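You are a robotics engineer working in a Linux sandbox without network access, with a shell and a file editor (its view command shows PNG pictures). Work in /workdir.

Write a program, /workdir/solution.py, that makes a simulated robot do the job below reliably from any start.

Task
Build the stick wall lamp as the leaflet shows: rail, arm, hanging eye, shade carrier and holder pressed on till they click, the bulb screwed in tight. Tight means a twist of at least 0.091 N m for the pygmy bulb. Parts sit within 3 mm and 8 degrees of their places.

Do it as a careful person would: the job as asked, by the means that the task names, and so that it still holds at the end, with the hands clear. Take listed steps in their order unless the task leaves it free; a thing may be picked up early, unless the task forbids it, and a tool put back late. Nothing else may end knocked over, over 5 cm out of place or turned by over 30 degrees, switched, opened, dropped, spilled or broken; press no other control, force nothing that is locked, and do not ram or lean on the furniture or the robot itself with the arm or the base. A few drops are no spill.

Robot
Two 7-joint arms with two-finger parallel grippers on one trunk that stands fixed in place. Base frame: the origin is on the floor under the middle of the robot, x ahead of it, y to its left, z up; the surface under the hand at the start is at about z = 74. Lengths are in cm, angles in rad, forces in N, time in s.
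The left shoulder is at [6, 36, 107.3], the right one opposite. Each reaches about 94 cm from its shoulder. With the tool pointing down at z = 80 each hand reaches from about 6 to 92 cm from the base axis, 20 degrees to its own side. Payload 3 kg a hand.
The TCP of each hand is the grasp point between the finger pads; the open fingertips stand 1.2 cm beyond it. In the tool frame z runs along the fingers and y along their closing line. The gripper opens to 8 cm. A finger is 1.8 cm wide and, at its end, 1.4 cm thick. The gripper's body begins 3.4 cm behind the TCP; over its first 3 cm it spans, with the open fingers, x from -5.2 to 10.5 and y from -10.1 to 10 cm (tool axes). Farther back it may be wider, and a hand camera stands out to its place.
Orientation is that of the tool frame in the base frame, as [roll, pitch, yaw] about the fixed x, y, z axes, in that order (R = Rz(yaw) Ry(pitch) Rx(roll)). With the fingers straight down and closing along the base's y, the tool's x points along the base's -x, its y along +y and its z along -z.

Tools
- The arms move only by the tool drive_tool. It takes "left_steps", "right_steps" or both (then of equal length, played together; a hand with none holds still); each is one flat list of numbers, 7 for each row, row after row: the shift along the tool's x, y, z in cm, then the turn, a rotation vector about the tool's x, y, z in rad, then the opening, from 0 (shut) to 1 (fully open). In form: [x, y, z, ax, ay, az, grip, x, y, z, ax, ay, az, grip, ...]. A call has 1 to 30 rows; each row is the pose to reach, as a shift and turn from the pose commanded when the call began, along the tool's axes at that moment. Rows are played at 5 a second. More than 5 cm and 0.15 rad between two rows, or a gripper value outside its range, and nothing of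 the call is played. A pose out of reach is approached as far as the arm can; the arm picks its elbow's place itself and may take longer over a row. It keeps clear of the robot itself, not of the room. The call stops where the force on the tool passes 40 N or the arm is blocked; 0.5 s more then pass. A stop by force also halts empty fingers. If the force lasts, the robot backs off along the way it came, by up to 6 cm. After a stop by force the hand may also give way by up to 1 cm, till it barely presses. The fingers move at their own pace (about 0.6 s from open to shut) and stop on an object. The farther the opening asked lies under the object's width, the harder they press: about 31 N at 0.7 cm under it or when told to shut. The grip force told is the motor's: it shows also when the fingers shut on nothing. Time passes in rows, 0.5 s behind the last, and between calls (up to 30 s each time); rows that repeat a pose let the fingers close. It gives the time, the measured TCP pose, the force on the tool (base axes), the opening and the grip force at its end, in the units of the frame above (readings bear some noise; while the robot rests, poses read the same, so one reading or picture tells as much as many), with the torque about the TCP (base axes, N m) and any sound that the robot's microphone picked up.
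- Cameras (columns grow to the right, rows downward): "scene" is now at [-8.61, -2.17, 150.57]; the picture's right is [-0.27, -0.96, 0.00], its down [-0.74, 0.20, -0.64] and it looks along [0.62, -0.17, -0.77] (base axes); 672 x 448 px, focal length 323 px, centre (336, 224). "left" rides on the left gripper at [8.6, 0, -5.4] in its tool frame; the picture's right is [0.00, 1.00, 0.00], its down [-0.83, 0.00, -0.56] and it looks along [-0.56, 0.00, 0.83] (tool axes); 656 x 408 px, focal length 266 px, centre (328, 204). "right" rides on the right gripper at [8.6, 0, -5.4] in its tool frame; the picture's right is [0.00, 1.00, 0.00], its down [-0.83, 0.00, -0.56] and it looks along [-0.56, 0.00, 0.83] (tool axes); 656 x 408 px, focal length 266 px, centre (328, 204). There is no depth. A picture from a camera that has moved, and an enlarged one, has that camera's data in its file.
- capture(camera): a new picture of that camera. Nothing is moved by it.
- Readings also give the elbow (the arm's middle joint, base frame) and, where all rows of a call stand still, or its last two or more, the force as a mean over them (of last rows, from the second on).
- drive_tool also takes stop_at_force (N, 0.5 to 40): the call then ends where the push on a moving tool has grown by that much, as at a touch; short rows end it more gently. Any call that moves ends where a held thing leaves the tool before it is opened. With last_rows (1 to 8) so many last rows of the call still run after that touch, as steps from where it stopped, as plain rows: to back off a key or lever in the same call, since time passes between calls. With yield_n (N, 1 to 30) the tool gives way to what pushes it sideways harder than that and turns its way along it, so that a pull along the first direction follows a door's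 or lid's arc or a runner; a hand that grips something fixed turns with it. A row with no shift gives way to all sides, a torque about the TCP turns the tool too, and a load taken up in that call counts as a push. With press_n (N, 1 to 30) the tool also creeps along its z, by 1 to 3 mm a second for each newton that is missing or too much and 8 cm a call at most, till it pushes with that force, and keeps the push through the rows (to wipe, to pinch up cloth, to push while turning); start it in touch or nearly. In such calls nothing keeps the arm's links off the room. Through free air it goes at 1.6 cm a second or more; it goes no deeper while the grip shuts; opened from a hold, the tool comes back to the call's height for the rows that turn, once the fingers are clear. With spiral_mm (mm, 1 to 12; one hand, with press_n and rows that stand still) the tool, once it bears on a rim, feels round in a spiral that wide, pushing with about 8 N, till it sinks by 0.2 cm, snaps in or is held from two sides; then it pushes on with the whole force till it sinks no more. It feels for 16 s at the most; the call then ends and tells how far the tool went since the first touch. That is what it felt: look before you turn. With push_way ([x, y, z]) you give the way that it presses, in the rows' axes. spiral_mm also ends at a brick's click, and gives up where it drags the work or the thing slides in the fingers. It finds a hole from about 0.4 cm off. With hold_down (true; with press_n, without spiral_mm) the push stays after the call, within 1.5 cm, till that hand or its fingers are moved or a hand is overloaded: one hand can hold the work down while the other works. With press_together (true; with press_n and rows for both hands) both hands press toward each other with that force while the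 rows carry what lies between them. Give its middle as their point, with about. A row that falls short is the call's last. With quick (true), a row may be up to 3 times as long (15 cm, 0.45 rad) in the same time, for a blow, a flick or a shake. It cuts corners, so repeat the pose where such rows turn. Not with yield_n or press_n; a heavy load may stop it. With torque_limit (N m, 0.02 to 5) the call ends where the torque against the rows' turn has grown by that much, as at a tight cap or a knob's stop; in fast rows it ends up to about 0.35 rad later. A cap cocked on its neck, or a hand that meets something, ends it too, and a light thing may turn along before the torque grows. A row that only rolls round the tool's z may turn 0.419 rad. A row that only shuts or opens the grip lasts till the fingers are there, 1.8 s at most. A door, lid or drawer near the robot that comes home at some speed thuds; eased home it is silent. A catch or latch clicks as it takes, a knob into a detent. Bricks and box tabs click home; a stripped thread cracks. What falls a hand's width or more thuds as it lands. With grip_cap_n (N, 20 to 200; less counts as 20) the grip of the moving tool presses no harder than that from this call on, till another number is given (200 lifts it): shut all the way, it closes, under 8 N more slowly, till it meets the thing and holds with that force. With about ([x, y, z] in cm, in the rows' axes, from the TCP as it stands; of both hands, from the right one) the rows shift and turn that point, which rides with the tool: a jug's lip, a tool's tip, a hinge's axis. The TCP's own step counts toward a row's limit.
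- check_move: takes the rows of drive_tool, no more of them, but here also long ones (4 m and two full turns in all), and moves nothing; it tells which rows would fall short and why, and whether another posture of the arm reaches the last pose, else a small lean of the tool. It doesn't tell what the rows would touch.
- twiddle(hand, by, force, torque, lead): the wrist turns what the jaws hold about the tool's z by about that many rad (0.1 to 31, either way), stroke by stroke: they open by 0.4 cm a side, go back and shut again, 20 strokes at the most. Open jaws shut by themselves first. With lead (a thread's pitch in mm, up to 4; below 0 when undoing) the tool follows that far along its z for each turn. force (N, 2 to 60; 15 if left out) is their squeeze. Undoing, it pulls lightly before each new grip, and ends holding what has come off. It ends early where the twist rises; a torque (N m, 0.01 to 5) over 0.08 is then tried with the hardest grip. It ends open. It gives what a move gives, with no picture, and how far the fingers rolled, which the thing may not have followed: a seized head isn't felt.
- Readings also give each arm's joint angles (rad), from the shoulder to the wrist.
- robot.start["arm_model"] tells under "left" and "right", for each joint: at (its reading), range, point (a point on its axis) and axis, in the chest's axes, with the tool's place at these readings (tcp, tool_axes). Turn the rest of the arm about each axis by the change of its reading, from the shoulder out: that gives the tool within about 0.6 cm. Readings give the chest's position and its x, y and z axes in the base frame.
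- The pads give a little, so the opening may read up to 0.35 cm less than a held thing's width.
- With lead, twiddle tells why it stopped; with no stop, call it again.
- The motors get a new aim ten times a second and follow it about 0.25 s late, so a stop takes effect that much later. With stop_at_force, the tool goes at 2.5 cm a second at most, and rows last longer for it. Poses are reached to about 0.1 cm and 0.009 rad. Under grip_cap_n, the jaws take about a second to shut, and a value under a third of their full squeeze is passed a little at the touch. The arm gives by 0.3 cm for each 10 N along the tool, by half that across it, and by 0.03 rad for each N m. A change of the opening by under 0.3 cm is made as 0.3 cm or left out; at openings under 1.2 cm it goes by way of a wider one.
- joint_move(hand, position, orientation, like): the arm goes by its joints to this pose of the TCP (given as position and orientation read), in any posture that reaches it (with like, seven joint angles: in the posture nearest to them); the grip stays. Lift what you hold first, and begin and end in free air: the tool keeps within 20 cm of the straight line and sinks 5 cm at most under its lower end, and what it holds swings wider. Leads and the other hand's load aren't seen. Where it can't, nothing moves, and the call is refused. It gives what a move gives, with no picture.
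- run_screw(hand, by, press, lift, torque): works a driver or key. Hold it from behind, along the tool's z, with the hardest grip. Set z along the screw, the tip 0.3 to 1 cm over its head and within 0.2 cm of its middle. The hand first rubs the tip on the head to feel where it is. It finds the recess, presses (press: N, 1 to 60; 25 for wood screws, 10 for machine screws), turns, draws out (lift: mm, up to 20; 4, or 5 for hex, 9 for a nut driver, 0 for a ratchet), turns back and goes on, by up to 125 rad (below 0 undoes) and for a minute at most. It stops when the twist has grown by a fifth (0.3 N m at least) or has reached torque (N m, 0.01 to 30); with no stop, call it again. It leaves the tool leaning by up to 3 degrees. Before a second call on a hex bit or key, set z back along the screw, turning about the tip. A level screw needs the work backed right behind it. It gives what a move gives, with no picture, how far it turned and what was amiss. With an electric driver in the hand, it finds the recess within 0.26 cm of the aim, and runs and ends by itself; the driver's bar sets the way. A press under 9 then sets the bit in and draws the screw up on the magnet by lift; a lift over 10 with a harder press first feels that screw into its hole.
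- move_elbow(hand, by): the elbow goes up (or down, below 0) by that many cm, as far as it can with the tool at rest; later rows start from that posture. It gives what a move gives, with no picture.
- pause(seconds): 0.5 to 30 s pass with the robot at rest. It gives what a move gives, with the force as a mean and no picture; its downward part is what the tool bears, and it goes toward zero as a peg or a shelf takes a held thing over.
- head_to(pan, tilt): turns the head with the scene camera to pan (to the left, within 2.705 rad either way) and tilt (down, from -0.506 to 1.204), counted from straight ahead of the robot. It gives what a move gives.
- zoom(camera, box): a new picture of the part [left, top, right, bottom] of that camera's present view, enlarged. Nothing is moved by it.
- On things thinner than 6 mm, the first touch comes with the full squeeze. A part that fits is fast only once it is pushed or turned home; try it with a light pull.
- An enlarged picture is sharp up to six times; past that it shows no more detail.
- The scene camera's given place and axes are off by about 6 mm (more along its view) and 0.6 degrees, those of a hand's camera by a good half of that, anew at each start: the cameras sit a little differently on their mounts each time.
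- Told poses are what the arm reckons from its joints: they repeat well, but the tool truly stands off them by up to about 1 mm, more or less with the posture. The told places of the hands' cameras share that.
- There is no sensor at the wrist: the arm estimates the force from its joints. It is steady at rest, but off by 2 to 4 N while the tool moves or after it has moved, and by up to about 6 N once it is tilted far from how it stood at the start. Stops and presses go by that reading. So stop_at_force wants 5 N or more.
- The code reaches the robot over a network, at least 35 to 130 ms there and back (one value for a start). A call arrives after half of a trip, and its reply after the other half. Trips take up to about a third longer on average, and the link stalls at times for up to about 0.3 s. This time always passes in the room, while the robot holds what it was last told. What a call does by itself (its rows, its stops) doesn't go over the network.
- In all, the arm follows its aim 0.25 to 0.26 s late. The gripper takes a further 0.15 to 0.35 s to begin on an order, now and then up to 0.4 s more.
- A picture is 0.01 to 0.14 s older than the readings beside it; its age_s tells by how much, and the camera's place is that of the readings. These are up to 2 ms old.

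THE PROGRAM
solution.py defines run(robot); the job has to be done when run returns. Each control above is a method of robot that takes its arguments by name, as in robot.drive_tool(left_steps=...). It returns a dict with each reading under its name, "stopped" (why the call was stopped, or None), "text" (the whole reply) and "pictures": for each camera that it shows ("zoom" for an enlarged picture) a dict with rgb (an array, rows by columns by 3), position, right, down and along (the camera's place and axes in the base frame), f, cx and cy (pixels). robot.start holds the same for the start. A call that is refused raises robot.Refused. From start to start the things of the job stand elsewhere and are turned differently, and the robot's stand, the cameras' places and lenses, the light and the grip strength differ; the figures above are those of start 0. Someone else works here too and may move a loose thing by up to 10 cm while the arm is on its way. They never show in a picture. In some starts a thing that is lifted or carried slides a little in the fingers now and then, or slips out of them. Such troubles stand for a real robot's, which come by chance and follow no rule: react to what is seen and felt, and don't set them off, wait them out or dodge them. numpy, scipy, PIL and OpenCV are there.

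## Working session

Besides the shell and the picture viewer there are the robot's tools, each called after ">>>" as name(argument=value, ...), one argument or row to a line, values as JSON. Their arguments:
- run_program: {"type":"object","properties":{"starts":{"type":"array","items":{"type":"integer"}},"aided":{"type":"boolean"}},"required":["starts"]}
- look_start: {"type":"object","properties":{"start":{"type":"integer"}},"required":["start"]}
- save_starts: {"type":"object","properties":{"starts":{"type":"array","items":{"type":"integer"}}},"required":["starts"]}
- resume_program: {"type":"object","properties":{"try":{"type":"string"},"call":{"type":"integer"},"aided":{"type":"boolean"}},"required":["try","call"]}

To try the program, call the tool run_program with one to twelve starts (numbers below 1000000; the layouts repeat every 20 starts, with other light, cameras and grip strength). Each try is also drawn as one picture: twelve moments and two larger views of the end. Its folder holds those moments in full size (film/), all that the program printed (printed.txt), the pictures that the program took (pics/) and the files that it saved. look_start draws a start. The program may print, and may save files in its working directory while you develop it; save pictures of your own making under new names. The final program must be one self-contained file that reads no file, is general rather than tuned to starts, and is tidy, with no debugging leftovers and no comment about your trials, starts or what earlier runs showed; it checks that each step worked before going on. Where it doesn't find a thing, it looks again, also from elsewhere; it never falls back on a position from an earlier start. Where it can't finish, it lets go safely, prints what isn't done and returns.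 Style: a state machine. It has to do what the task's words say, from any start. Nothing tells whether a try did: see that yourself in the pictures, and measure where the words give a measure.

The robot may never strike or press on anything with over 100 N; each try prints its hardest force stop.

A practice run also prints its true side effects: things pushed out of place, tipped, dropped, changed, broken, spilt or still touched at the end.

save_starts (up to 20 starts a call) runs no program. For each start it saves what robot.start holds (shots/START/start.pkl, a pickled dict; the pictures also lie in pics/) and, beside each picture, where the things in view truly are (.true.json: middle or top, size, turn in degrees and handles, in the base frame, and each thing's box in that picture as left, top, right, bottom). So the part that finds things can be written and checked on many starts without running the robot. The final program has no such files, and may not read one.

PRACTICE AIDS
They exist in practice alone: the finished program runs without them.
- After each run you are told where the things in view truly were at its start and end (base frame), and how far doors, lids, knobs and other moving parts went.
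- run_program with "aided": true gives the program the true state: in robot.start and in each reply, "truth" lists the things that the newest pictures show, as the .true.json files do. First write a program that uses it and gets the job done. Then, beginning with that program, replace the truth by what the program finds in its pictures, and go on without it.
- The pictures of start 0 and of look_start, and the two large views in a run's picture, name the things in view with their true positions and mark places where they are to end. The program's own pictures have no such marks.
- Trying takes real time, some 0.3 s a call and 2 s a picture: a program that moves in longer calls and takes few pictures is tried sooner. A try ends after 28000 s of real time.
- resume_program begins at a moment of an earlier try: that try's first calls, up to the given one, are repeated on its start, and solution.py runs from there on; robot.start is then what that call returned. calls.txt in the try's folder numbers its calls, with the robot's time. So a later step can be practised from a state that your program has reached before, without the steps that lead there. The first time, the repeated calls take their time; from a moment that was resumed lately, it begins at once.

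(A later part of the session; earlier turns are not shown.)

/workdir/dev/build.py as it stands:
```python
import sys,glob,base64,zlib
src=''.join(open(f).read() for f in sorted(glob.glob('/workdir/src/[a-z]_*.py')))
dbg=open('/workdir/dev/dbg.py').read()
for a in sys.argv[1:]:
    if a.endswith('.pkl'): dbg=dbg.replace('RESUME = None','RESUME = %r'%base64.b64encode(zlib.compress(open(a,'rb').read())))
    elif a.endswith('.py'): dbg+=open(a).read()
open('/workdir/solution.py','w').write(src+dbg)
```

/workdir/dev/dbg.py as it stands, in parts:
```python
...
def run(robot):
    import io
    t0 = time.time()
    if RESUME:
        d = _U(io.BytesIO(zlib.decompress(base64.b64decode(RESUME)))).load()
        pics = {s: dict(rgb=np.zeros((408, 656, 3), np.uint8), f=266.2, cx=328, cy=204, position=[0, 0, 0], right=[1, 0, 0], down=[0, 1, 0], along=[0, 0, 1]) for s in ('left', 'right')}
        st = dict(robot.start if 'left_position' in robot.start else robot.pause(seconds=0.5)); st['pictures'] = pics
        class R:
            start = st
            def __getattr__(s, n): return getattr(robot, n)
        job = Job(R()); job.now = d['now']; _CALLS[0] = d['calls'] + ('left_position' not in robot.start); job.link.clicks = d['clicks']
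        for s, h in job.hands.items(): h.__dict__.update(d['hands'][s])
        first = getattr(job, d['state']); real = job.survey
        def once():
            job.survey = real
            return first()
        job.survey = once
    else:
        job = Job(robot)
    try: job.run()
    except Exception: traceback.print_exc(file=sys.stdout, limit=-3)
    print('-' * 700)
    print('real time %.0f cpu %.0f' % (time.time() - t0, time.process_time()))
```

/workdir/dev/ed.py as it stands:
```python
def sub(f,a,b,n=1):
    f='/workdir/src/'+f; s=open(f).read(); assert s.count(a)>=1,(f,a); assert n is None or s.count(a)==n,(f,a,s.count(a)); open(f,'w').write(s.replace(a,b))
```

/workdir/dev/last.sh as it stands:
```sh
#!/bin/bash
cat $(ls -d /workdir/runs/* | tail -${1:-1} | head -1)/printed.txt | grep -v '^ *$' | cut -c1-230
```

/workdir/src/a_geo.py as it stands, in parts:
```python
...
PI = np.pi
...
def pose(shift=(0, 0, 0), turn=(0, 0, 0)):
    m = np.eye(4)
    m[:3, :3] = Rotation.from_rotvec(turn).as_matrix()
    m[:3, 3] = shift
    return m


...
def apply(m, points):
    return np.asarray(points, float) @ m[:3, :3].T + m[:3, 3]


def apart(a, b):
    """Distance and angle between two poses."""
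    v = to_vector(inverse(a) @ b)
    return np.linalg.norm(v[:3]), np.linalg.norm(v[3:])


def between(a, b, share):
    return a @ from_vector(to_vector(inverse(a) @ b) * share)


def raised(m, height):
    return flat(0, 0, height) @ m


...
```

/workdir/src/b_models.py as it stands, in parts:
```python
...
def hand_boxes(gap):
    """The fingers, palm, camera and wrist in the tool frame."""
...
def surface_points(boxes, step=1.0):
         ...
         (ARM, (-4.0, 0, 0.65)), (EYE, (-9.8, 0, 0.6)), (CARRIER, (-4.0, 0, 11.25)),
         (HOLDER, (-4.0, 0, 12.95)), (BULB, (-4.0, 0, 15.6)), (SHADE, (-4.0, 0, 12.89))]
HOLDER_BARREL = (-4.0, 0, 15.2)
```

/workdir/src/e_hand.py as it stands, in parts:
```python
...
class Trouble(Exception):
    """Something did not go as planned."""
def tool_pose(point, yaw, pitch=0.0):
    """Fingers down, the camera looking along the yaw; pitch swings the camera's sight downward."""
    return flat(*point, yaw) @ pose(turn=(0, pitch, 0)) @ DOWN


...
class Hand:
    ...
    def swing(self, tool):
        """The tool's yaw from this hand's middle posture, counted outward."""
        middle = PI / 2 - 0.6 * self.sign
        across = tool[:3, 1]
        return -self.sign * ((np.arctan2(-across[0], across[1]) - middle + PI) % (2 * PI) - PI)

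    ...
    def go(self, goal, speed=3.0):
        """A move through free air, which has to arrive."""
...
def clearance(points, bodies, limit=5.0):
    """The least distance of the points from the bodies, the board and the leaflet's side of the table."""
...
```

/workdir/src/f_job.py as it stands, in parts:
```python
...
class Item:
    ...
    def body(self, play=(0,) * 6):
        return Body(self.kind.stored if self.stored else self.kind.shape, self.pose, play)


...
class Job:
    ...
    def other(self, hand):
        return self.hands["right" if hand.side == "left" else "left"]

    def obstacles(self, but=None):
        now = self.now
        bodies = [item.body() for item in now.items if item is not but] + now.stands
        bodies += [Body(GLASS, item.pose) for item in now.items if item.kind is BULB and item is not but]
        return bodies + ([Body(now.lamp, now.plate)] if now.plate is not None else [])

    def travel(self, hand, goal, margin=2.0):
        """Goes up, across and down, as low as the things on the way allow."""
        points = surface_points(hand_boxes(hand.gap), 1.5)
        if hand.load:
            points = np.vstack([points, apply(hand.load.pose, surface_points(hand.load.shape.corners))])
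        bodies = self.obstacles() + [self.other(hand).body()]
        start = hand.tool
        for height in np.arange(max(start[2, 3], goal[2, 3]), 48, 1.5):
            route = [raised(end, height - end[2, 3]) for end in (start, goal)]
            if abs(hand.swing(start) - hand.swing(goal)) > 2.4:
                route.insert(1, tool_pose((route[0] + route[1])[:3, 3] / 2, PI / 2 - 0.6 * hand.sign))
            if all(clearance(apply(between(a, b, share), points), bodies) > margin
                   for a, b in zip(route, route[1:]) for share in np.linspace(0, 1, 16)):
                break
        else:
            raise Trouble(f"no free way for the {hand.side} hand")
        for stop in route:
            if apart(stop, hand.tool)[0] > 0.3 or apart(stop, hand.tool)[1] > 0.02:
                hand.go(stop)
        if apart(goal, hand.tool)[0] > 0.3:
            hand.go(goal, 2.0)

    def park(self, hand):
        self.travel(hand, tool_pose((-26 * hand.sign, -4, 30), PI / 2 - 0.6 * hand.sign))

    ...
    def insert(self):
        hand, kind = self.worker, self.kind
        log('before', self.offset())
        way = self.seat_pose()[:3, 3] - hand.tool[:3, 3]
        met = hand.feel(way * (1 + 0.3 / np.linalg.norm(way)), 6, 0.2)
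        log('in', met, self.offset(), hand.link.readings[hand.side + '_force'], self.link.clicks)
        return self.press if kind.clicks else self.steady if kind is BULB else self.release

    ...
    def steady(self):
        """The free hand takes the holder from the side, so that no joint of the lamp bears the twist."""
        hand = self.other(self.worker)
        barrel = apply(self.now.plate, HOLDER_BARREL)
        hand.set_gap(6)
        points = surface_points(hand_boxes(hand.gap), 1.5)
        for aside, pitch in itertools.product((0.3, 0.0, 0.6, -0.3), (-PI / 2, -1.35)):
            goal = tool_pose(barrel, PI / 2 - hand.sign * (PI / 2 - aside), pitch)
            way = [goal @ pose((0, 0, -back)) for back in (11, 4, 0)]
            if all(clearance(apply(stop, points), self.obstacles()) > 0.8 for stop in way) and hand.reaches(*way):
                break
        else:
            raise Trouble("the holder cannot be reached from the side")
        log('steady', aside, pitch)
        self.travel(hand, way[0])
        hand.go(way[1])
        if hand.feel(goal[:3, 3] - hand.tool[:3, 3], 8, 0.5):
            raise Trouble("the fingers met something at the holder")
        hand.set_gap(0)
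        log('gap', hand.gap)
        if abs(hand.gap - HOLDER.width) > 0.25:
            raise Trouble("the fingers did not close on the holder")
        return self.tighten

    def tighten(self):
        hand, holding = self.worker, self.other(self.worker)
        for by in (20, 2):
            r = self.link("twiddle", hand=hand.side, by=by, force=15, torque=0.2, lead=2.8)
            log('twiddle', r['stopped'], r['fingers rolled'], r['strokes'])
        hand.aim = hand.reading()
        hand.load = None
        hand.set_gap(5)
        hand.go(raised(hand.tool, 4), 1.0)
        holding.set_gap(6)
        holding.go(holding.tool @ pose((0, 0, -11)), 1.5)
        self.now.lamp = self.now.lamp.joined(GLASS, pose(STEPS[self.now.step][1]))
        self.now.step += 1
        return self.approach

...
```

```bash
cd /workdir && cat > /tmp/p.py <<'E'
import sys,re; sys.path.insert(0,'/workdir/dev')
from ed import sub
f='/workdir/src/f_job.py'; s=open(f).read()
i=s.index('    def travel(self'); j=s.index('    def park(self')
s=s[:i]+'''    def route(self, hand, goal, margin):
        """Stops on a way up, across and down, as low as the things about allow; None if there is none."""
        points = surface_points(hand_boxes(hand.gap), 1.5)
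        if hand.load:
            points = np.vstack([points, apply(hand.load.pose, surface_points(hand.load.shape.corners))])
        bodies, partner = self.obstacles(), [self.other(hand).body()]

        def room(at):
            cloud = apply(at, points)
            return min(clearance(cloud, bodies, margin + 0.1), clearance(cloud, partner, margin + 1.1) - 1)

        def free(a, b, least):
            count = 2 + int(apart(a, b)[0] + 12 * apart(a, b)[1])
            return all(room(between(a, b, share)) > least for share in np.linspace(0, 1, count))

        start = hand.tool
        for height in np.arange(max(start[2, 3], goal[2, 3]), 48, 1.5):
            stops = [raised(end, height - end[2, 3]) for end in (start, goal)]
            if abs(hand.swing(start) - hand.swing(goal)) > 2.4:
                stops.insert(1, tool_pose((stops[0] + stops[1])[:3, 3] / 2, PI / 2 - 0.6 * hand.sign))
            if all(free(a, b, margin) for a, b in zip(stops, stops[1:])):
                if free(start, stops[0], min(room(start), 0.6) - 0.3) and free(stops[-1], goal, 0.3):
                    return stops
                break
        return None

    def travel(self, hand, goal, margin=2.0):
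        stops = self.route(hand, goal, margin)
        if stops is None:
            raise Trouble(f"no free way for the {hand.side} hand")
        for stop in stops:
            if apart(stop, hand.tool)[0] > 0.3 or apart(stop, hand.tool)[1] > 0.02:
                hand.go(stop)
        if apart(goal, hand.tool)[0] > 0.3:
            hand.go(goal, 2.0)

'''+s[j:]
open(f,'w').write(s)
sub('f_job.py','for back in (11, 4, 0)]','for back in (16, 4, 0)]')
sub('f_job.py','self.obstacles()) > 0.8 for stop in way)','self.obstacles()) > 0.4 for stop in way)')
sub('f_job.py','holding.tool @ pose((0, 0, -11))','holding.tool @ pose((0, 0, -16))')
sub('b_models.py','(-4.0, 0, 15.2)','(-4.0, 0, 15.6)')
E
python3 /tmp/p.py; python3 dev/build.py runs/016_start0/st_246_7_insert.pkl
```

```text
(no output)
```

>>> resume_program(
  try="016_start0",
  call=246,
  aided=true,
)

```text
start 0: the program ran to its end; ended at 502 s after 48 calls; force stops 0; side effects: none; picture: runs/025_start0/film.png
truly, at the start (base frame, cm): slatted back plate middle [52.9, -13.6, 76.6], turned -92.0 degrees; triangle brace middle [52.2, 5.0, 79.1], turned -92.0 degrees; triangle brace middle [59.1, 4.7, 79.1], turned -92.0 degrees; drum shade middle [55.1, -43.2, 81.6], turned -92.0 degrees; notched rail middle [43.2, 7.4, 77.2], turned -92.0 degrees; forked arm middle [58.1, 15.2, 81.8], turned -92.0 degrees; hanging eye middle [47.7, 17.9, 76.5], turned -92.0 degrees; shade carrier middle [42.6, -32.1, 77.2], turned -92.0 degrees; ribbed bulb holder middle [54.5, -32.7, 78.1], turned -92.0 degrees; pygmy bulb middle [42.1, -42.6, 79.1], turned -92.0 degrees; green craft board middle [50.9, -13.5, 76.1], turned -92.0 degrees; stick wall lamp leaflet middle [81.0, -12.3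, 87.3], turned -89.0 degrees
truly, at the end (base frame, cm): slatted back plate middle [52.9, -13.6, 76.6], turned -93.0 degrees; triangle brace middle [52.1, -7.5, 79.7], turned -93.0 degrees; triangle brace middle [54.5, -7.7, 79.7], turned -93.0 degrees; drum shade middle [53.2, -9.6, 94.5], turned -94.0 degrees; notched rail middle [53.0, -12.3, 77.0], turned -93.0 degrees; forked arm middle [53.2, -9.6, 82.5], turned -96.0 degrees; hanging eye middle [53.6, -2.6, 77.1], turned -93.0 degrees; shade carrier middle [53.2, -9.6, 88.5], turned -93.0 degrees; ribbed bulb holder middle [53.2, -9.6, 91.1], turned -94.0 degrees; pygmy bulb middle [53.2, -9.6, 94.3], turned 97.0 degrees; green craft board middle [50.9, -13.5, 76.1], turned -92.0 degrees
before [0.011 0.004 1.994 0.006 0.002 0.003]
in True [-0.034  0.044 -0.056  0.006  0.002  0.003] [0.6, 2.0, 1.5] 5
steady 0.3 -1.5707963267948966
gap 2.9
   stopped the twist at the wrist rose to the torque asked for
twiddle the twist at the wrist rose to the torque asked for 9.18 6
   stopped the twist at the wrist rose to the torque asked for
twiddle the twist at the wrist rose to the torque asked for 0.035 2
===== shade 446.6
grasp right room 1.6 swing 0.9678247289411583 tilt 0.0
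watch 25 0.55 0
sight [29.468  5.514 -0.017  0.     0.    -0.393] 0.7172544734111097
gap 5.6 at [ 0.014  0.024 -0.002  0.002  0.008 -0.002]
measure: slid [-0.026  0.013 -0.065 -0.004  0.007 -0.003] sup 0.68/230 lamp [ 0.065  2.065  0.077  0.    -0.001 -0.014] sup 0.61/153
off [-0.062  0.046 10.281 -0.    -0.005  0.016]
measure: slid [ 0.04   0.046  0.009 -0.    -0.007 -0.003] sup 0.83/176 lamp [ 0.06   2.081  0.048  0.001 -0.001 -0.011] sup 0.72/114
off [ 0.071 -0.123  2.14  -0.005  0.007 -0.005]
before [ 0.071 -0.094  1.41  -0.005 -0.002 -0.006]
in True [-0.049 -0.03   0.02  -0.004  0.001 -0.006] [1.1, 1.0, 1.6] 5
placed [-0.054 -0.035 -0.013 -0.001  0.006 -0.006] sup 0.80 lamp [ 0.046  2.078  0.037 -0.001 -0.002 -0.014] 0.74
----------------------------------------------------------------------------------------------------------------------------------------------------------------------------------------------------------------------------------------------------------------------------------------------------------------------------------------------------------------------------------------------------------------------------------------------------------------------------------------------------------------------------------------------------------------------------------------------------------------------------------------------------------------------------------------------------------------------------
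real time 196 cpu 7
```

```bash
cd /workdir && dev/last.sh
```

```text
before [0.011 0.004 1.994 0.006 0.002 0.003]
in True [-0.034  0.044 -0.056  0.006  0.002  0.003] [0.6, 2.0, 1.5] 5
steady 0.3 -1.5707963267948966
gap 2.9
   stopped the twist at the wrist rose to the torque asked for
twiddle the twist at the wrist rose to the torque asked for 9.18 6
   stopped the twist at the wrist rose to the torque asked for
twiddle the twist at the wrist rose to the torque asked for 0.035 2
===== shade 446.6
grasp right room 1.6 swing 0.9678247289411583 tilt 0.0
watch 25 0.55 0
sight [29.468  5.514 -0.017  0.     0.    -0.393] 0.7172544734111097
gap 5.6 at [ 0.014  0.024 -0.002  0.002  0.008 -0.002]
measure: slid [-0.026  0.013 -0.065 -0.004  0.007 -0.003] sup 0.68/230 lamp [ 0.065  2.065  0.077  0.    -0.001 -0.014] sup 0.61/153
off [-0.062  0.046 10.281 -0.    -0.005  0.016]
measure: slid [ 0.04   0.046  0.009 -0.    -0.007 -0.003] sup 0.83/176 lamp [ 0.06   2.081  0.048  0.001 -0.001 -0.011] sup 0.72/114
off [ 0.071 -0.123  2.14  -0.005  0.007 -0.005]
before [ 0.071 -0.094  1.41  -0.005 -0.002 -0.006]
in True [-0.049 -0.03   0.02  -0.004  0.001 -0.006] [1.1, 1.0, 1.6] 5
placed [-0.054 -0.035 -0.013 -0.001  0.006 -0.006] sup 0.80 lamp [ 0.046  2.078  0.037 -0.001 -0.002 -0.014] 0.74
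--------------------------------------------------------------------------------------------------------------------------------------------------------------------------------------------------------------------------------------
real time 196 cpu 7
```

View /workdir/runs/025_start0/film.png

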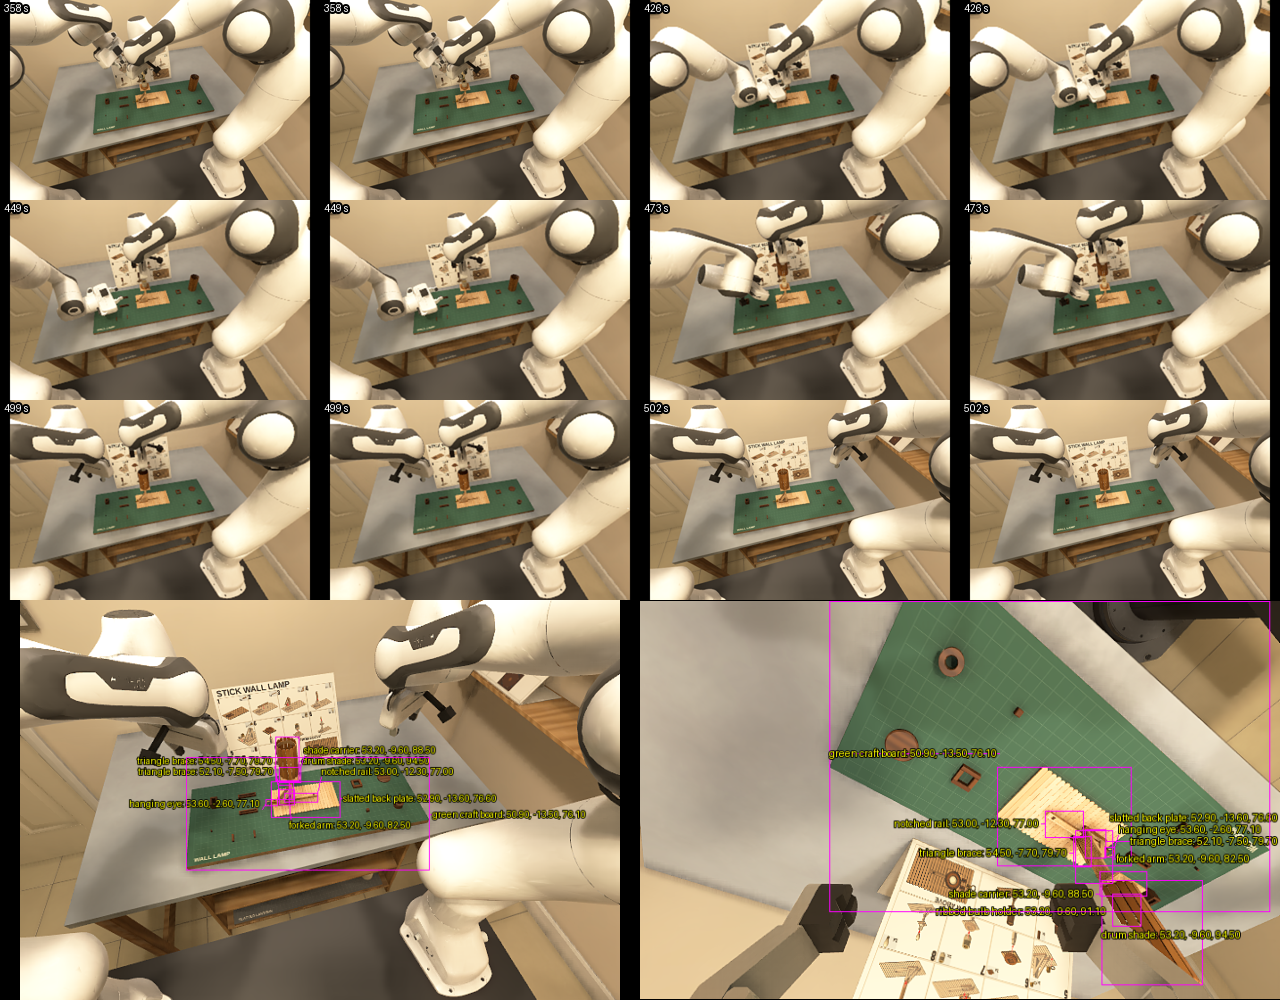

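```bash
cd /workdir && ls v | head -80; grep -l . runs/*/calls.txt | head -0
```

```text
a.png
b.png
l1.png
l2.png
p0.png
p1.png
p2.png
p3.png
p4.png
p5.png
p6.png
p7.png
```

View /workdir/v/l1.png

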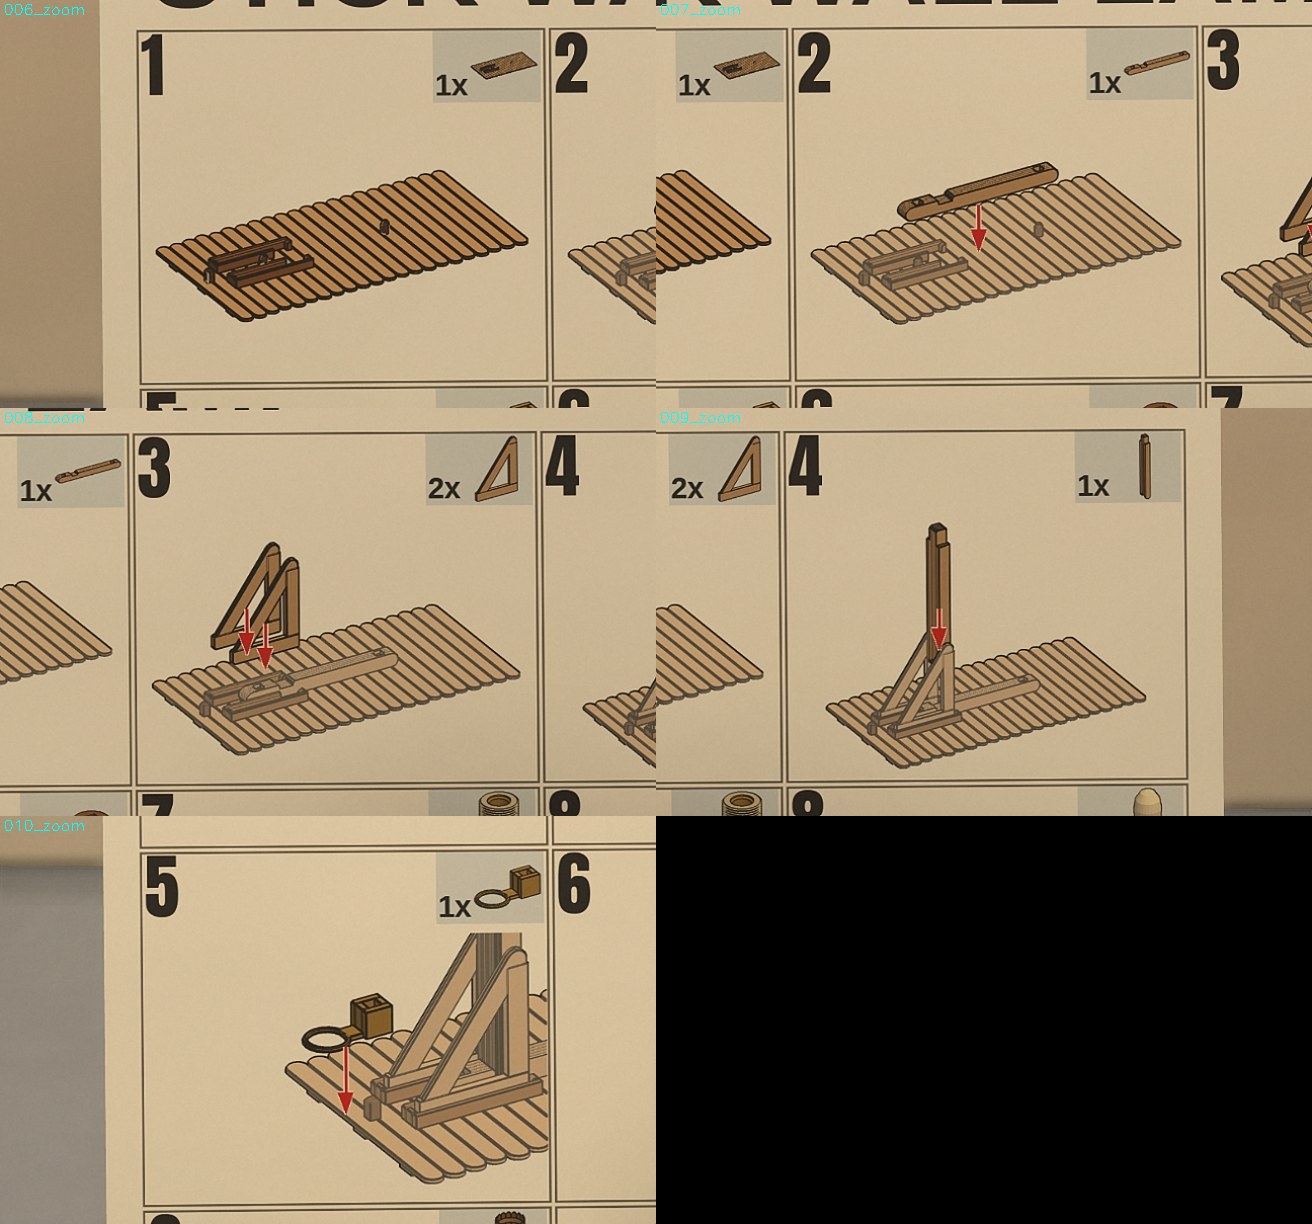

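```bash
cd /workdir && sed -i "s/print('-' \* 700)/print('-' * 200)/" dev/dbg.py && python3 dev/build.py
```

```text
(no output)
```

>>> run_program(
  starts=[1,2,3,4,5,6],
  aided=true,
)

```text
start 1: the program ran to its end; ended at 52 s after 35 calls; force stops 0; side effects: none; picture: runs/026_start1/film.png
truly, at the start (base frame, cm): slatted back plate middle [51.9, -6.7, 76.6], turned -91.0 degrees; triangle brace middle [50.8, 11.8, 79.1], turned -91.0 degrees; triangle brace middle [57.8, 11.7, 79.1], turned -91.0 degrees; drum shade middle [54.8, -36.3, 81.6], turned -91.0 degrees; notched rail middle [41.8, 14.0, 77.2], turned -91.0 degrees; forked arm middle [56.5, 22.2, 81.8], turned -91.0 degrees; hanging eye middle [46.1, 24.6, 76.5], turned -91.0 degrees; shade carrier middle [42.0, -25.5, 77.2], turned -91.0 degrees; ribbed bulb holder middle [54.0, -25.8, 78.1], turned -91.0 degrees; pygmy bulb middle [41.8, -36.0, 79.1], turned -91.0 degrees; stick wall lamp leaflet middle [80.4, -11.6, 87.3], turned -99.0 degrees; green craft board middle [49.9, -6.7, 76.1], turned -91.0 degrees
truly, at the end (base frame, cm): slatted back plate middle [51.9, -6.7, 76.6], turned -91.0 degrees; triangle brace middle [50.8, 11.8, 79.1], turned -91.0 degrees; triangle brace middle [57.8, 11.7, 79.1], turned -91.0 degrees; drum shade middle [54.8, -36.3, 81.6], turned -91.0 degrees; notched rail middle [41.8, 14.0, 77.2], turned -91.0 degrees; forked arm middle [56.5, 22.2, 81.8], turned -91.0 degrees; hanging eye middle [46.1, 24.6, 76.5], turned -91.0 degrees; shade carrier middle [42.0, -25.5, 77.2], turned -91.0 degrees; ribbed bulb holder middle [54.0, -25.8, 78.1], turned -91.0 degrees; pygmy bulb middle [41.8, -36.0, 79.1], turned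 -91.0 degrees; green craft board middle [49.9, -6.7, 76.1], turned -91.0 degrees; stick wall lamp leaflet middle [80.4, -11.6, 87.3], turned -99.0 degrees
calib left 4 [49.955 -6.706 75.841  0.001  0.002 -1.593] [ 0.135 -0.043  0.372 -0.002  0.002  0.   ] 0.9298796972485542
calib right 4 [49.166 -5.865 77.453  0.003 -0.001 -1.594] [ 0.814 -0.425 -2.153 -0.002 -0.004  0.001] 21.562007246108156
Traceback (most recent call last):
  File "solution.py", line 1332, in g
    return f(self)
  File "solution.py", line 1084, in survey
    views += self.scan(hand)
             ~~~~~~~~~^^^^^^
  File "solution.py", line 967, in scan
    raise Trouble("the views of the board disagree")
<run_path>.Trouble: the views of the board disagree
--------------------------------------------------------------------------------------------------------------------------------------------------------------------------------------------------------
real time 37 cpu 3

start 2: the program ran to its end; ended at 17 s after 14 calls; force stops 0; side effects: none; picture: runs/026_start2/film.png
truly, at the start (base frame, cm): slatted back plate middle [61.8, -15.0, 76.6], turned -93.0 degrees; triangle brace middle [61.4, 3.5, 79.1], turned -93.0 degrees; triangle brace middle [68.4, 3.1, 79.1], turned -93.0 degrees; drum shade middle [63.5, -44.7, 81.6], turned -93.0 degrees; notched rail middle [52.5, 6.1, 77.2], turned -93.0 degrees; forked arm middle [67.5, 13.7, 81.8], turned -93.0 degrees; hanging eye middle [57.2, 16.5, 76.5], turned -93.0 degrees; shade carrier middle [51.1, -33.4, 77.2], turned -93.0 degrees; ribbed bulb holder middle [63.1, -34.1, 78.1], turned -93.0 degrees; pygmy bulb middle [50.5, -43.9, 79.1], turned -93.0 degrees; green craft board middle [59.8, -14.9,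 76.1], turned -93.0 degrees
truly, at the end (base frame, cm): slatted back plate middle [61.8, -15.0, 76.6], turned -93.0 degrees; triangle brace middle [61.4, 3.5, 79.1], turned -93.0 degrees; triangle brace middle [68.4, 3.1, 79.1], turned -93.0 degrees; drum shade middle [63.5, -44.7, 81.6], turned -93.0 degrees; notched rail middle [52.5, 6.1, 77.2], turned -93.0 degrees; forked arm middle [67.5, 13.7, 81.8], turned -93.0 degrees; hanging eye middle [57.2, 16.5, 76.5], turned -93.0 degrees; shade carrier middle [51.1, -33.4, 77.2], turned -93.0 degrees; ribbed bulb holder middle [63.1, -34.1, 78.1], turned -93.0 degrees; pygmy bulb middle [50.5, -43.9, 79.1], turned -93.0 degrees; green craft board middle [59.8, -14.9, 76.1], turned -93.0 degrees; stick wall lamp leaflet middle [93.3, -8.2, 87.3], turned -95.0 degrees
   short [-11.057   3.626  19.723   1.324  -2.232   0.41 ] [0.501, 1.108, 0.169, 0.585, -0.042, 1.946, 0.349]
   check row 1 (row 1: the arm is stretched; short by 2.9 cm and 0.314 rad; no clear posture reaches the last pose from here; it does with the tool turned by [-0.279, -0.436, 0.0] rad about the base axes)
Traceback (most recent call last):
  File "solution.py", line 939, in travel
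    hand.go(stop)
    ~~~~~~~^^^^^^
  File "solution.py", line 1320, in _go
    try: return _go0(self, goal, *a, **k)
                ~~~~^^^^^^^^^^^^^^^^^^^^^
  File "solution.py", line 784, in go
    raise Trouble(f"the {self.side} hand fell short by {distance:.1f} cm and {angle:.2f} rad")
<run_path>.Trouble: the left hand fell short by 2.9 cm and 0.32 rad
--------------------------------------------------------------------------------------------------------------------------------------------------------------------------------------------------------
real time 11 cpu 1

start 3: the program ran to its end; ended at 472 s after 293 calls; force stops 0; side effects: none; picture: runs/026_start3/film.png
truly, at the start (base frame, cm): slatted back plate middle [51.6, -8.2, 76.6], turned -94.0 degrees; triangle brace middle [51.4, 10.4, 79.1], turned -94.0 degrees; triangle brace middle [58.3, 9.9, 79.1], turned -94.0 degrees; drum shade middle [53.2, -37.9, 81.6], turned -94.0 degrees; notched rail middle [42.5, 12.9, 77.2], turned -94.0 degrees; forked arm middle [57.5, 20.5, 81.8], turned -94.0 degrees; hanging eye middle [47.2, 23.4, 76.5], turned -94.0 degrees; shade carrier middle [40.9, -26.5, 77.2], turned -94.0 degrees; ribbed bulb holder middle [52.9, -27.3, 78.1], turned -94.0 degrees; pygmy bulb middle [40.2, -37.0, 79.1], turned -94.0 degrees; green craft board middle [49.6, -8.1, 76.1], turned -94.0 degrees; stick wall lamp leaflet middle [82.9, -1.1, 87.3], turned -77.0 degrees
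truly, at the end (base frame, cm): slatted back plate middle [51.5, -8.2, 76.6], turned -93.0 degrees; triangle brace middle [50.6, -2.1, 79.7], turned -93.0 degrees; triangle brace middle [53.0, -2.3, 79.7], turned -93.0 degrees; drum shade middle [51.7, -4.0, 95.0], turned -94.0 degrees; notched rail middle [51.6, -6.9, 77.0], turned -93.0 degrees; forked arm middle [51.7, -4.1, 82.5], turned -95.0 degrees; hanging eye middle [52.1, 2.9, 77.1], turned -93.0 degrees; shade carrier middle [51.7, -4.1, 89.0], turned -93.0 degrees; ribbed bulb holder middle [51.7, -4.1, 91.6], turned -93.0 degrees; green craft board middle [49.7, -8.1, 76.1], turned -94.0 degrees
14  0.011] sup 0.54/159
off [ 0.01  -0.024  1.693  0.002  0.017 -0.031]
measure: slid [-0.036  0.012  0.031 -0.001  0.004 -0.015] sup 0.75/35 lamp [ 0.171  1.63   0.474 -0.004 -0.014  0.011] sup 0.67/150
off [-0.001  0.019  1.252 -0.004 -0.003  0.016]
before [ 0.009  0.009  1.332 -0.004 -0.003  0.002]
in True [ 0.006  0.072  0.653 -0.004 -0.003  0.002] [0.1, 1.0, -0.1] 3
   heard snap
press 32 False [-0.145  0.175 -0.006  0.003  0.002 -0.   ] [-0.4, -0.4, 16.0] 4
relaxed [-0.123  0.103  0.013  0.006  0.003 -0.   ] [0.5, 0.2, 2.2]
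placed [-0.009  0.002  0.031  0.008  0.01  -0.023] sup 0.78 lamp [ 0.165  1.621  0.509 -0.006 -0.015  0.008] 0.71
===== bulb 302.7
grasp right room 1.6 swing 0.2570227764443831 tilt 0.0
watch 25 0.0 0
sight [29.484 -7.504  0.011  0.     0.     0.139] 0.7740259493612036
gap 2.48 at [ 0.034 -0.005 -0.025  0.001 -0.005  0.001]
measure: slid [ 0.02   0.007 -0.005 -0.001 -0.007  0.019] sup 0.69/19 lamp [ 0.147  1.671  0.519 -0.004 -0.014  0.011] sup 0.71/103
off [-0.039 -0.045  2.583  0.002  0.004 -0.017]
before [-0.039 -0.021  1.993  0.002  0.004 -0.003]
in False [-0.031  0.01  -0.037  0.002  0.004 -0.003] [0.0, 1.9, 5.2] 4
steady 0.3 -1.5707963267948966
gap 2.9
   stopped the twist at the wrist rose to the torque asked for
twiddle the twist at the wrist rose to the torque asked for 9.425 7
   stopped the twist at the wrist rose to the torque asked for
twiddle the twist at the wrist rose to the torque asked for 0.035 2
===== shade 419.4
grasp right room 1.6 swing 0.9747655904578867 tilt 0.0
watch 25 0.55 0
sight [29.48   5.486 -0.006  0.     0.    -0.787] 0.6678054803138882
gap 5.61 at [ 0.008  0.012 -0.02  -0.     0.001 -0.005]
measure: slid [-0.012  0.05  -0.014 -0.004  0.001 -0.006] sup 0.75/216 lamp [ 0.16   1.827  0.608  0.001 -0.015  0.008] sup 0.62/153
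off [ 0.245 -0.02  10.224 -0.006 -0.005  0.014]
measure: slid [ 0.015 -0.036  0.049 -0.002 -0.003  0.001] sup 0.82/184 lamp [ 0.111  1.851  0.557  0.002 -0.014  0.008] sup 0.70/111
off [ 0.038  0.056  2.03  -0.002  0.001 -0.003]
before [ 0.017  0.047  1.33  -0.002  0.001 -0.003]
in False [-0.082 -0.052 -0.008 -0.002  0.001 -0.004] [-1.2, 1.8, 6.8] 4
placed [-0.051 -0.063  0.007 -0.     0.004 -0.009] sup 0.79 lamp [ 0.1    1.828  0.55  -0.001 -0.014  0.009] 0.68
--------------------------------------------------------------------------------------------------------------------------------------------------------------------------------------------------------
real time 528 cpu 37

start 4: the program ran to its end; ended at 510 s after 296 calls; force stops 0; side effects: none; picture: runs/026_start4/film.png
truly, at the start (base frame, cm): slatted back plate middle [56.2, -0.6, 76.6], turned -92.0 degrees; triangle brace middle [55.3, 18.0, 79.1], turned -92.0 degrees; triangle brace middle [62.3, 17.7, 79.1], turned -92.0 degrees; drum shade middle [58.7, -30.2, 81.6], turned -92.0 degrees; notched rail middle [46.4, 20.3, 77.2], turned -92.0 degrees; forked arm middle [61.2, 28.3, 81.8], turned -92.0 degrees; hanging eye middle [50.7, 30.9, 76.5], turned -92.0 degrees; shade carrier middle [46.0, -19.2, 77.2], turned -92.0 degrees; ribbed bulb holder middle [58.0, -19.7, 78.1], turned -92.0 degrees; pygmy bulb middle [45.7, -29.7, 79.1], turned -92.0 degrees; green craft board middle [54.2, -0.5, 76.1], turned -92.0 degrees; stick wall lamp leaflet middle [85.5, 3.2, 87.3], turned -84.0 degrees
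truly, at the end (base frame, cm): slatted back plate middle [56.4, -0.6, 76.6], turned -93.0 degrees; triangle brace middle [55.5, 5.4, 79.7], turned -93.0 degrees; triangle brace middle [58.3, 5.4, 79.7], turned -93.0 degrees; drum shade middle [56.6, 3.4, 94.5], turned -94.0 degrees; notched rail middle [56.5, 0.7, 77.0], turned -93.0 degrees; forked arm middle [56.6, 3.4, 82.5], turned -93.0 degrees; hanging eye middle [57.0, 10.5, 77.1], turned -93.0 degrees; shade carrier middle [56.6, 3.5, 88.5], turned -94.0 degrees; ribbed bulb holder middle [56.6, 3.5, 91.1], turned -92.0 degrees; green craft board middle [54.2, -0.5, 76.1], turned -92.0 degrees
09  0.013 -0.005 -0.001  0.002 -0.003] sup 0.69/35 lamp [-0.043  2.057  0.018 -0.001  0.001 -0.006] sup 0.65/151
off [ 0.008  0.006  1.342 -0.004 -0.003  0.005]
before [ 0.008  0.006  1.342 -0.004 -0.003  0.005]
in True [ 0.013  0.022  0.682 -0.006 -0.001  0.005] [0.8, 0.4, 1.2] 4
   heard snap
press 32 False [-0.102  0.139  0.042  0.004  0.005  0.005] [-0.3, -0.8, 15.1] 5
relaxed [-0.045  0.08   0.022  0.009  0.004 -0.002] [1.1, -1.0, 0.8]
placed [-0.001  0.001  0.059  0.015  0.006  0.007] sup 0.75 lamp [-0.06   2.187  0.024 -0.    -0.001 -0.01 ] 0.66
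===== bulb 331.8
grasp right room 1.6 swing 0.29682725531907517 tilt 0.0
watch 25 0.0 0
sight [29.535 -7.517  0.025 -0.    -0.    -3.14 ] 0.7458701095717872
gap 2.42 at [ 0.001  0.002 -0.039  0.003  0.001 -0.003]
measure: slid [-0.038  0.031  0.029 -0.002 -0.009  0.019] sup 0.66/16 lamp [-0.06   2.25   0.058  0.004 -0.001 -0.007] sup 0.64/103
off [ 0.067 -0.065  2.524  0.005 -0.003 -0.019]
before [ 0.062 -0.04   1.964 -0.004 -0.004 -0.004]
in False [ 0.016 -0.042 -0.056 -0.004 -0.004 -0.002] [0.7, -0.7, 3.3] 5
steady 0.3 -1.5707963267948966
   CHANGE call 256 triangle brace [58.3, 5.4, 79.7] -93.0 8 was [55.1, 5.4, 79.7] -92.0 0
gap 2.88
   stopped the twist at the wrist rose to the torque asked for
twiddle the twist at the wrist rose to the torque asked for 9.146 7
   stopped the twist at the wrist rose to the torque asked for
twiddle the twist at the wrist rose to the torque asked for 0.035 2
===== shade 454.1
grasp right room 1.6 swing 0.939616802884581 tilt 0.0
watch 25 0.55 0
sight [29.489  5.48  -0.003  0.     0.    -0.39 ] 0.6151761619132011
gap 5.61 at [-0.041 -0.057 -0.011  0.001 -0.001 -0.005]
measure: slid [-0.064  0.024 -0.102  0.006  0.011 -0.007] sup 0.69/221 lamp [ 0.024  2.181  0.107  0.002 -0.003 -0.036] sup 0.54/159
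off [-0.026  0.076 10.275  0.014 -0.004  0.036]
measure: slid [ 0.074 -0.02   0.078 -0.001 -0.01   0.005] sup 0.77/173 lamp [ 0.007  2.176  0.04   0.    -0.003 -0.034] sup 0.66/115
off [-0.018  0.023  1.971 -0.001  0.009 -0.005]
before [-0.054 -0.043  1.321 -0.005 -0.002 -0.005]
in True [ 0.076 -0.024  0.041 -0.005 -0.002 -0.005] [1.3, -2.2, 1.6] 5
placed [ 0.055 -0.024 -0.007 -0.005  0.002 -0.009] sup 0.76 lamp [-0.01   2.175  0.063  0.    -0.003 -0.031] 0.67
--------------------------------------------------------------------------------------------------------------------------------------------------------------------------------------------------------
real time 618 cpu 37

start 5: the program ran to its end; ended at 297 s after 217 calls; force stops 0; side effects: none; picture: runs/026_start5/film.png
truly, at the start (base frame, cm): slatted back plate middle [56.9, -8.8, 76.6], turned -93.0 degrees; triangle brace middle [56.3, 9.7, 79.1], turned -93.0 degrees; triangle brace middle [63.3, 9.3, 79.1], turned -93.0 degrees; drum shade middle [58.8, -38.5, 81.6], turned -93.0 degrees; notched rail middle [47.5, 12.2, 77.2], turned -93.0 degrees; forked arm middle [62.4, 19.9, 81.8], turned -93.0 degrees; hanging eye middle [52.0, 22.7, 76.5], turned -93.0 degrees; shade carrier middle [46.4, -27.3, 77.2], turned -93.0 degrees; ribbed bulb holder middle [58.4, -27.9, 78.1], turned -93.0 degrees; pygmy bulb middle [45.8, -37.8, 79.1], turned -93.0 degrees; green craft board middle [54.9, -8.7, 76.1], turned -93.0 degrees
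truly, at the end (base frame, cm): slatted back plate middle [56.9, -8.8, 76.6], turned -93.0 degrees; triangle brace middle [56.0, -2.7, 79.7], turned -93.0 degrees; triangle brace middle [58.4, -2.8, 79.7], turned -93.0 degrees; drum shade middle [58.8, -38.5, 81.6], turned -93.0 degrees; notched rail middle [57.0, -7.5, 77.0], turned -93.0 degrees; forked arm middle [57.1, -4.8, 82.5], turned -93.0 degrees; hanging eye middle [57.4, 2.3, 77.1], turned -92.0 degrees; shade carrier middle [57.1, -4.7, 88.5], turned -93.0 degrees; ribbed bulb holder middle [58.0, -33.4, 78.0], turned 133.0 degrees; pygmy bulb middle [45.8, -37.8, 79.1], turned -93.0 degrees; green craft board middle [54.9, -8.7, 76.1], turned -93.0 degrees; stick wall lamp leaflet middle [86.9, -1.9, 87.3], turned -85.0 degrees
nap
press 32 False [ 0.036  0.031 -0.015 -0.    -0.006  0.002] [-2.2, 1.0, 18.7] 3
relaxed [ 0.044  0.038  0.005 -0.003 -0.005  0.003] [1.2, -2.0, 3.0]
placed [ 0.066 -0.055  0.078 -0.014  0.034 -0.008] sup 0.73 lamp [-0.176  1.928  0.091 -0.002  0.     0.003] 0.77
===== shade carrier 226.6
grasp right room 0.9522530367463258 swing 0.9709392540362369 tilt 0.1499999999999988
watch 25 0.55 0
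sight [18.975 -7.489 -0.008  0.     0.    -1.571] 0.7973342513295978
gap 5.68 at [ 0.02  -0.006  0.063  0.002  0.005 -0.006]
measure: slid [-0.049  0.01   0.026 -0.018  0.052 -0.   ] sup 0.76/95 lamp [ 0.08   1.892  0.053 -0.001 -0.001  0.003] sup 0.75/87
off [ 0.099 -0.173  2.211  0.053 -0.018  0.002]
measure: slid [-0.008  0.019 -0.022  0.009  0.061 -0.001] sup 0.82/94 lamp [ 0.065  1.894  0.057 -0.     0.     0.005] sup 0.77/93
off [-0.012  0.075  1.55   0.062  0.01   0.   ]
measure: slid [-0.007 -0.012  0.013  0.002  0.001 -0.   ] sup 0.83/93 lamp [ 0.067  1.895  0.052 -0.001 -0.     0.005] sup 0.77/89
off [ 0.022 -0.024  1.536  0.     0.007  0.003]
before [ 0.017 -0.016  1.526 -0.001 -0.002  0.002]
in True [-0.015 -0.049  0.716 -0.001 -0.002  0.002] [0.4, -0.3, -1.1] 3
   heard snap
press 32 False [-0.092 -0.181 -0.003 -0.005  0.004  0.004] [-1.8, 2.4, 14.8] 4
relaxed [-0.01  -0.144  0.047 -0.003  0.002  0.004] [-0.9, 1.8, -0.1]
placed [ 0.012 -0.082 -0.09  -0.002  0.003  0.005] sup 0.75 lamp [-0.089  1.969  0.077 -0.001  0.001  0.002] 0.76
===== holder 277.3
grasp right room 1.6 swing 0.19142238795596933 tilt 0.0
watch 25 0.0 0
sight [18.943  4.494  0.112  0.     0.    -0.001] 0.7971829990288034
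gap 2.92 at [-0.042  0.016  0.022  0.    -0.002  0.003]
   stopped stopped in row 5 (right hand): the held thing left the tool; the commanded pose is now the measured one
Traceback (most recent call last):
  File "solution.py", line 939, in travel
    hand.go(stop)
    ~~~~~~~^^^^^^
  File "solution.py", line 1320, in _go
    try: return _go0(self, goal, *a, **k)
                ~~~~^^^^^^^^^^^^^^^^^^^^^
  File "solution.py", line 781, in go
    raise Trouble(f"the {self.side} hand was stopped: {stopped}")
<run_path>.Trouble: the right hand was stopped: stopped in row 5 (right hand): the held thing left the tool; the commanded pose is now the measured one
--------------------------------------------------------------------------------------------------------------------------------------------------------------------------------------------------------
real time 295 cpu 30

start 6: the program ran to its end; ended at 488 s after 301 calls; force stops 0; side effects: none; picture: runs/026_start6/film.png
truly, at the start (base frame, cm): slatted back plate middle [46.4, -12.6, 76.6], turned -91.0 degrees; triangle brace middle [45.1, 5.9, 79.1], turned -91.0 degrees; triangle brace middle [52.1, 5.8, 79.1], turned -91.0 degrees; drum shade middle [49.6, -42.1, 81.6], turned -91.0 degrees; notched rail middle [36.1, 8.0, 77.2], turned -91.0 degrees; forked arm middle [50.7, 16.4, 81.8], turned -91.0 degrees; shade carrier middle [36.7, -31.5, 77.2], turned -91.0 degrees; ribbed bulb holder middle [48.7, -31.6, 78.1], turned -91.0 degrees; pygmy bulb middle [36.6, -42.0, 79.1], turned -91.0 degrees; green craft board middle [44.4, -12.6, 76.1], turned -91.0 degrees; stick wall lamp leaflet middle [73.3, -22.5, 87.3], turned -86.0 degrees
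truly, at the end (base frame, cm): slatted back plate middle [47.1, -12.4, 76.6], turned -91.0 degrees; triangle brace middle [45.5, -6.4, 79.7], turned -91.0 degrees; triangle brace middle [48.7, -6.4, 79.7], turned -91.0 degrees; drum shade middle [47.1, -8.4, 94.5], turned -90.0 degrees; notched rail middle [47.1, -11.1, 77.0], turned -91.0 degrees; forked arm middle [47.1, -8.4, 82.5], turned -90.0 degrees; hanging eye middle [47.2, -1.4, 77.1], turned -90.0 degrees; shade carrier middle [47.1, -8.4, 88.5], turned -90.0 degrees; ribbed bulb holder middle [47.1, -8.4, 91.1], turned -89.0 degrees; green craft board middle [44.4, -12.6, 76.1], turned -91.0 degrees; stick wall lamp leaflet middle [73.3, -22.5, 87.3], turned -86.0 degrees
003 -0.006]
in False [-0.004  0.007 -0.057 -0.002 -0.003 -0.008] [1.0, -0.8, 4.1] 5
steady 0.3 -1.5707963267948966
   CHANGE call 257 triangle brace [48.4, -6.7, 79.7] -90.0 8 was [45.3, -6.7, 79.7] -90.0 0
gap 2.89
   stopped the twist at the wrist rose to the torque asked for
twiddle the twist at the wrist rose to the torque asked for 9.163 7
   stopped the twist at the wrist rose to the torque asked for
twiddle the twist at the wrist rose to the torque asked for 0.035 2
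   CHANGE call 262 slatted back plate [47.1, -12.4, 76.6] -91.0 0 was [46.4, -12.6, 76.6] -91.0 0
   CHANGE call 262 triangle brace [45.5, -6.4, 79.7] -91.0 8 was [48.4, -6.7, 79.7] -90.0 8
   CHANGE call 262 notched rail [47.1, -11.1, 77.0] -91.0 0 was [46.5, -11.3, 77.1] -91.0 0
   CHANGE call 262 forked arm [47.1, -8.4, 82.5] -90.0 0 was [46.5, -8.6, 82.6] -90.0 1
   CHANGE call 262 hanging eye [47.2, -1.4, 77.1] -90.0 0 was [46.5, -1.7, 77.2] -90.0 1
   CHANGE call 262 shade carrier [47.1, -8.4, 88.5] -90.0 0 was [46.6, -8.6, 88.5] -90.0 1
===== shade 434.2
grasp right room 1.6 swing 0.9870723220664113 tilt 0.0
   check row 1 (row 1: joint 6 at its end (1 is at the shoulder); short by 5.2 cm and 0.611 rad; another posture of the arm reaches the last pose)
   check row 1 (row 1: joint 6 at its end (1 is at the shoulder); short by 7.3 cm and 0.75 rad; another posture of the arm reaches the last pose)
   check row 1 (row 1: joint 6 at its end (1 is at the shoulder); short by 8.4 cm and 0.785 rad; another posture of the arm reaches the last pose)
watch 25 0.3 0
sight [29.516  5.507 -0.02   0.     0.    -0.394] 0.6438762258912728
gap 5.62 at [ 0.063 -0.006 -0.003  0.    -0.001 -0.003]
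measure: slid [-0.035  0.015 -0.013  0.005  0.004 -0.006] sup 0.75/231 lamp [-0.154  2.663  0.097 -0.001 -0.004  0.008] sup 0.60/157
off [ 0.427 -0.258 10.237  0.006  0.002 -0.003]
measure: slid [ 0.032 -0.012 -0.01  -0.002 -0.005  0.004] sup 0.82/174 lamp [-0.185  2.697  0.053 -0.001 -0.003  0.01 ] sup 0.68/113
off [ 0.035  0.008  2.09   0.004  0.004 -0.002]
before [-0.042 -0.024  1.301  0.002  0.003 -0.002]
in True [-0.053  0.04   0.011  0.004  0.004 -0.002] [0.0, 1.5, 1.7] 5
placed [-0.052  0.047  0.004  0.003  0.004 -0.002] sup 0.81 lamp [-0.219  2.689  0.055 -0.001 -0.001  0.009] 0.68
--------------------------------------------------------------------------------------------------------------------------------------------------------------------------------------------------------
real time 591 cpu 39
```

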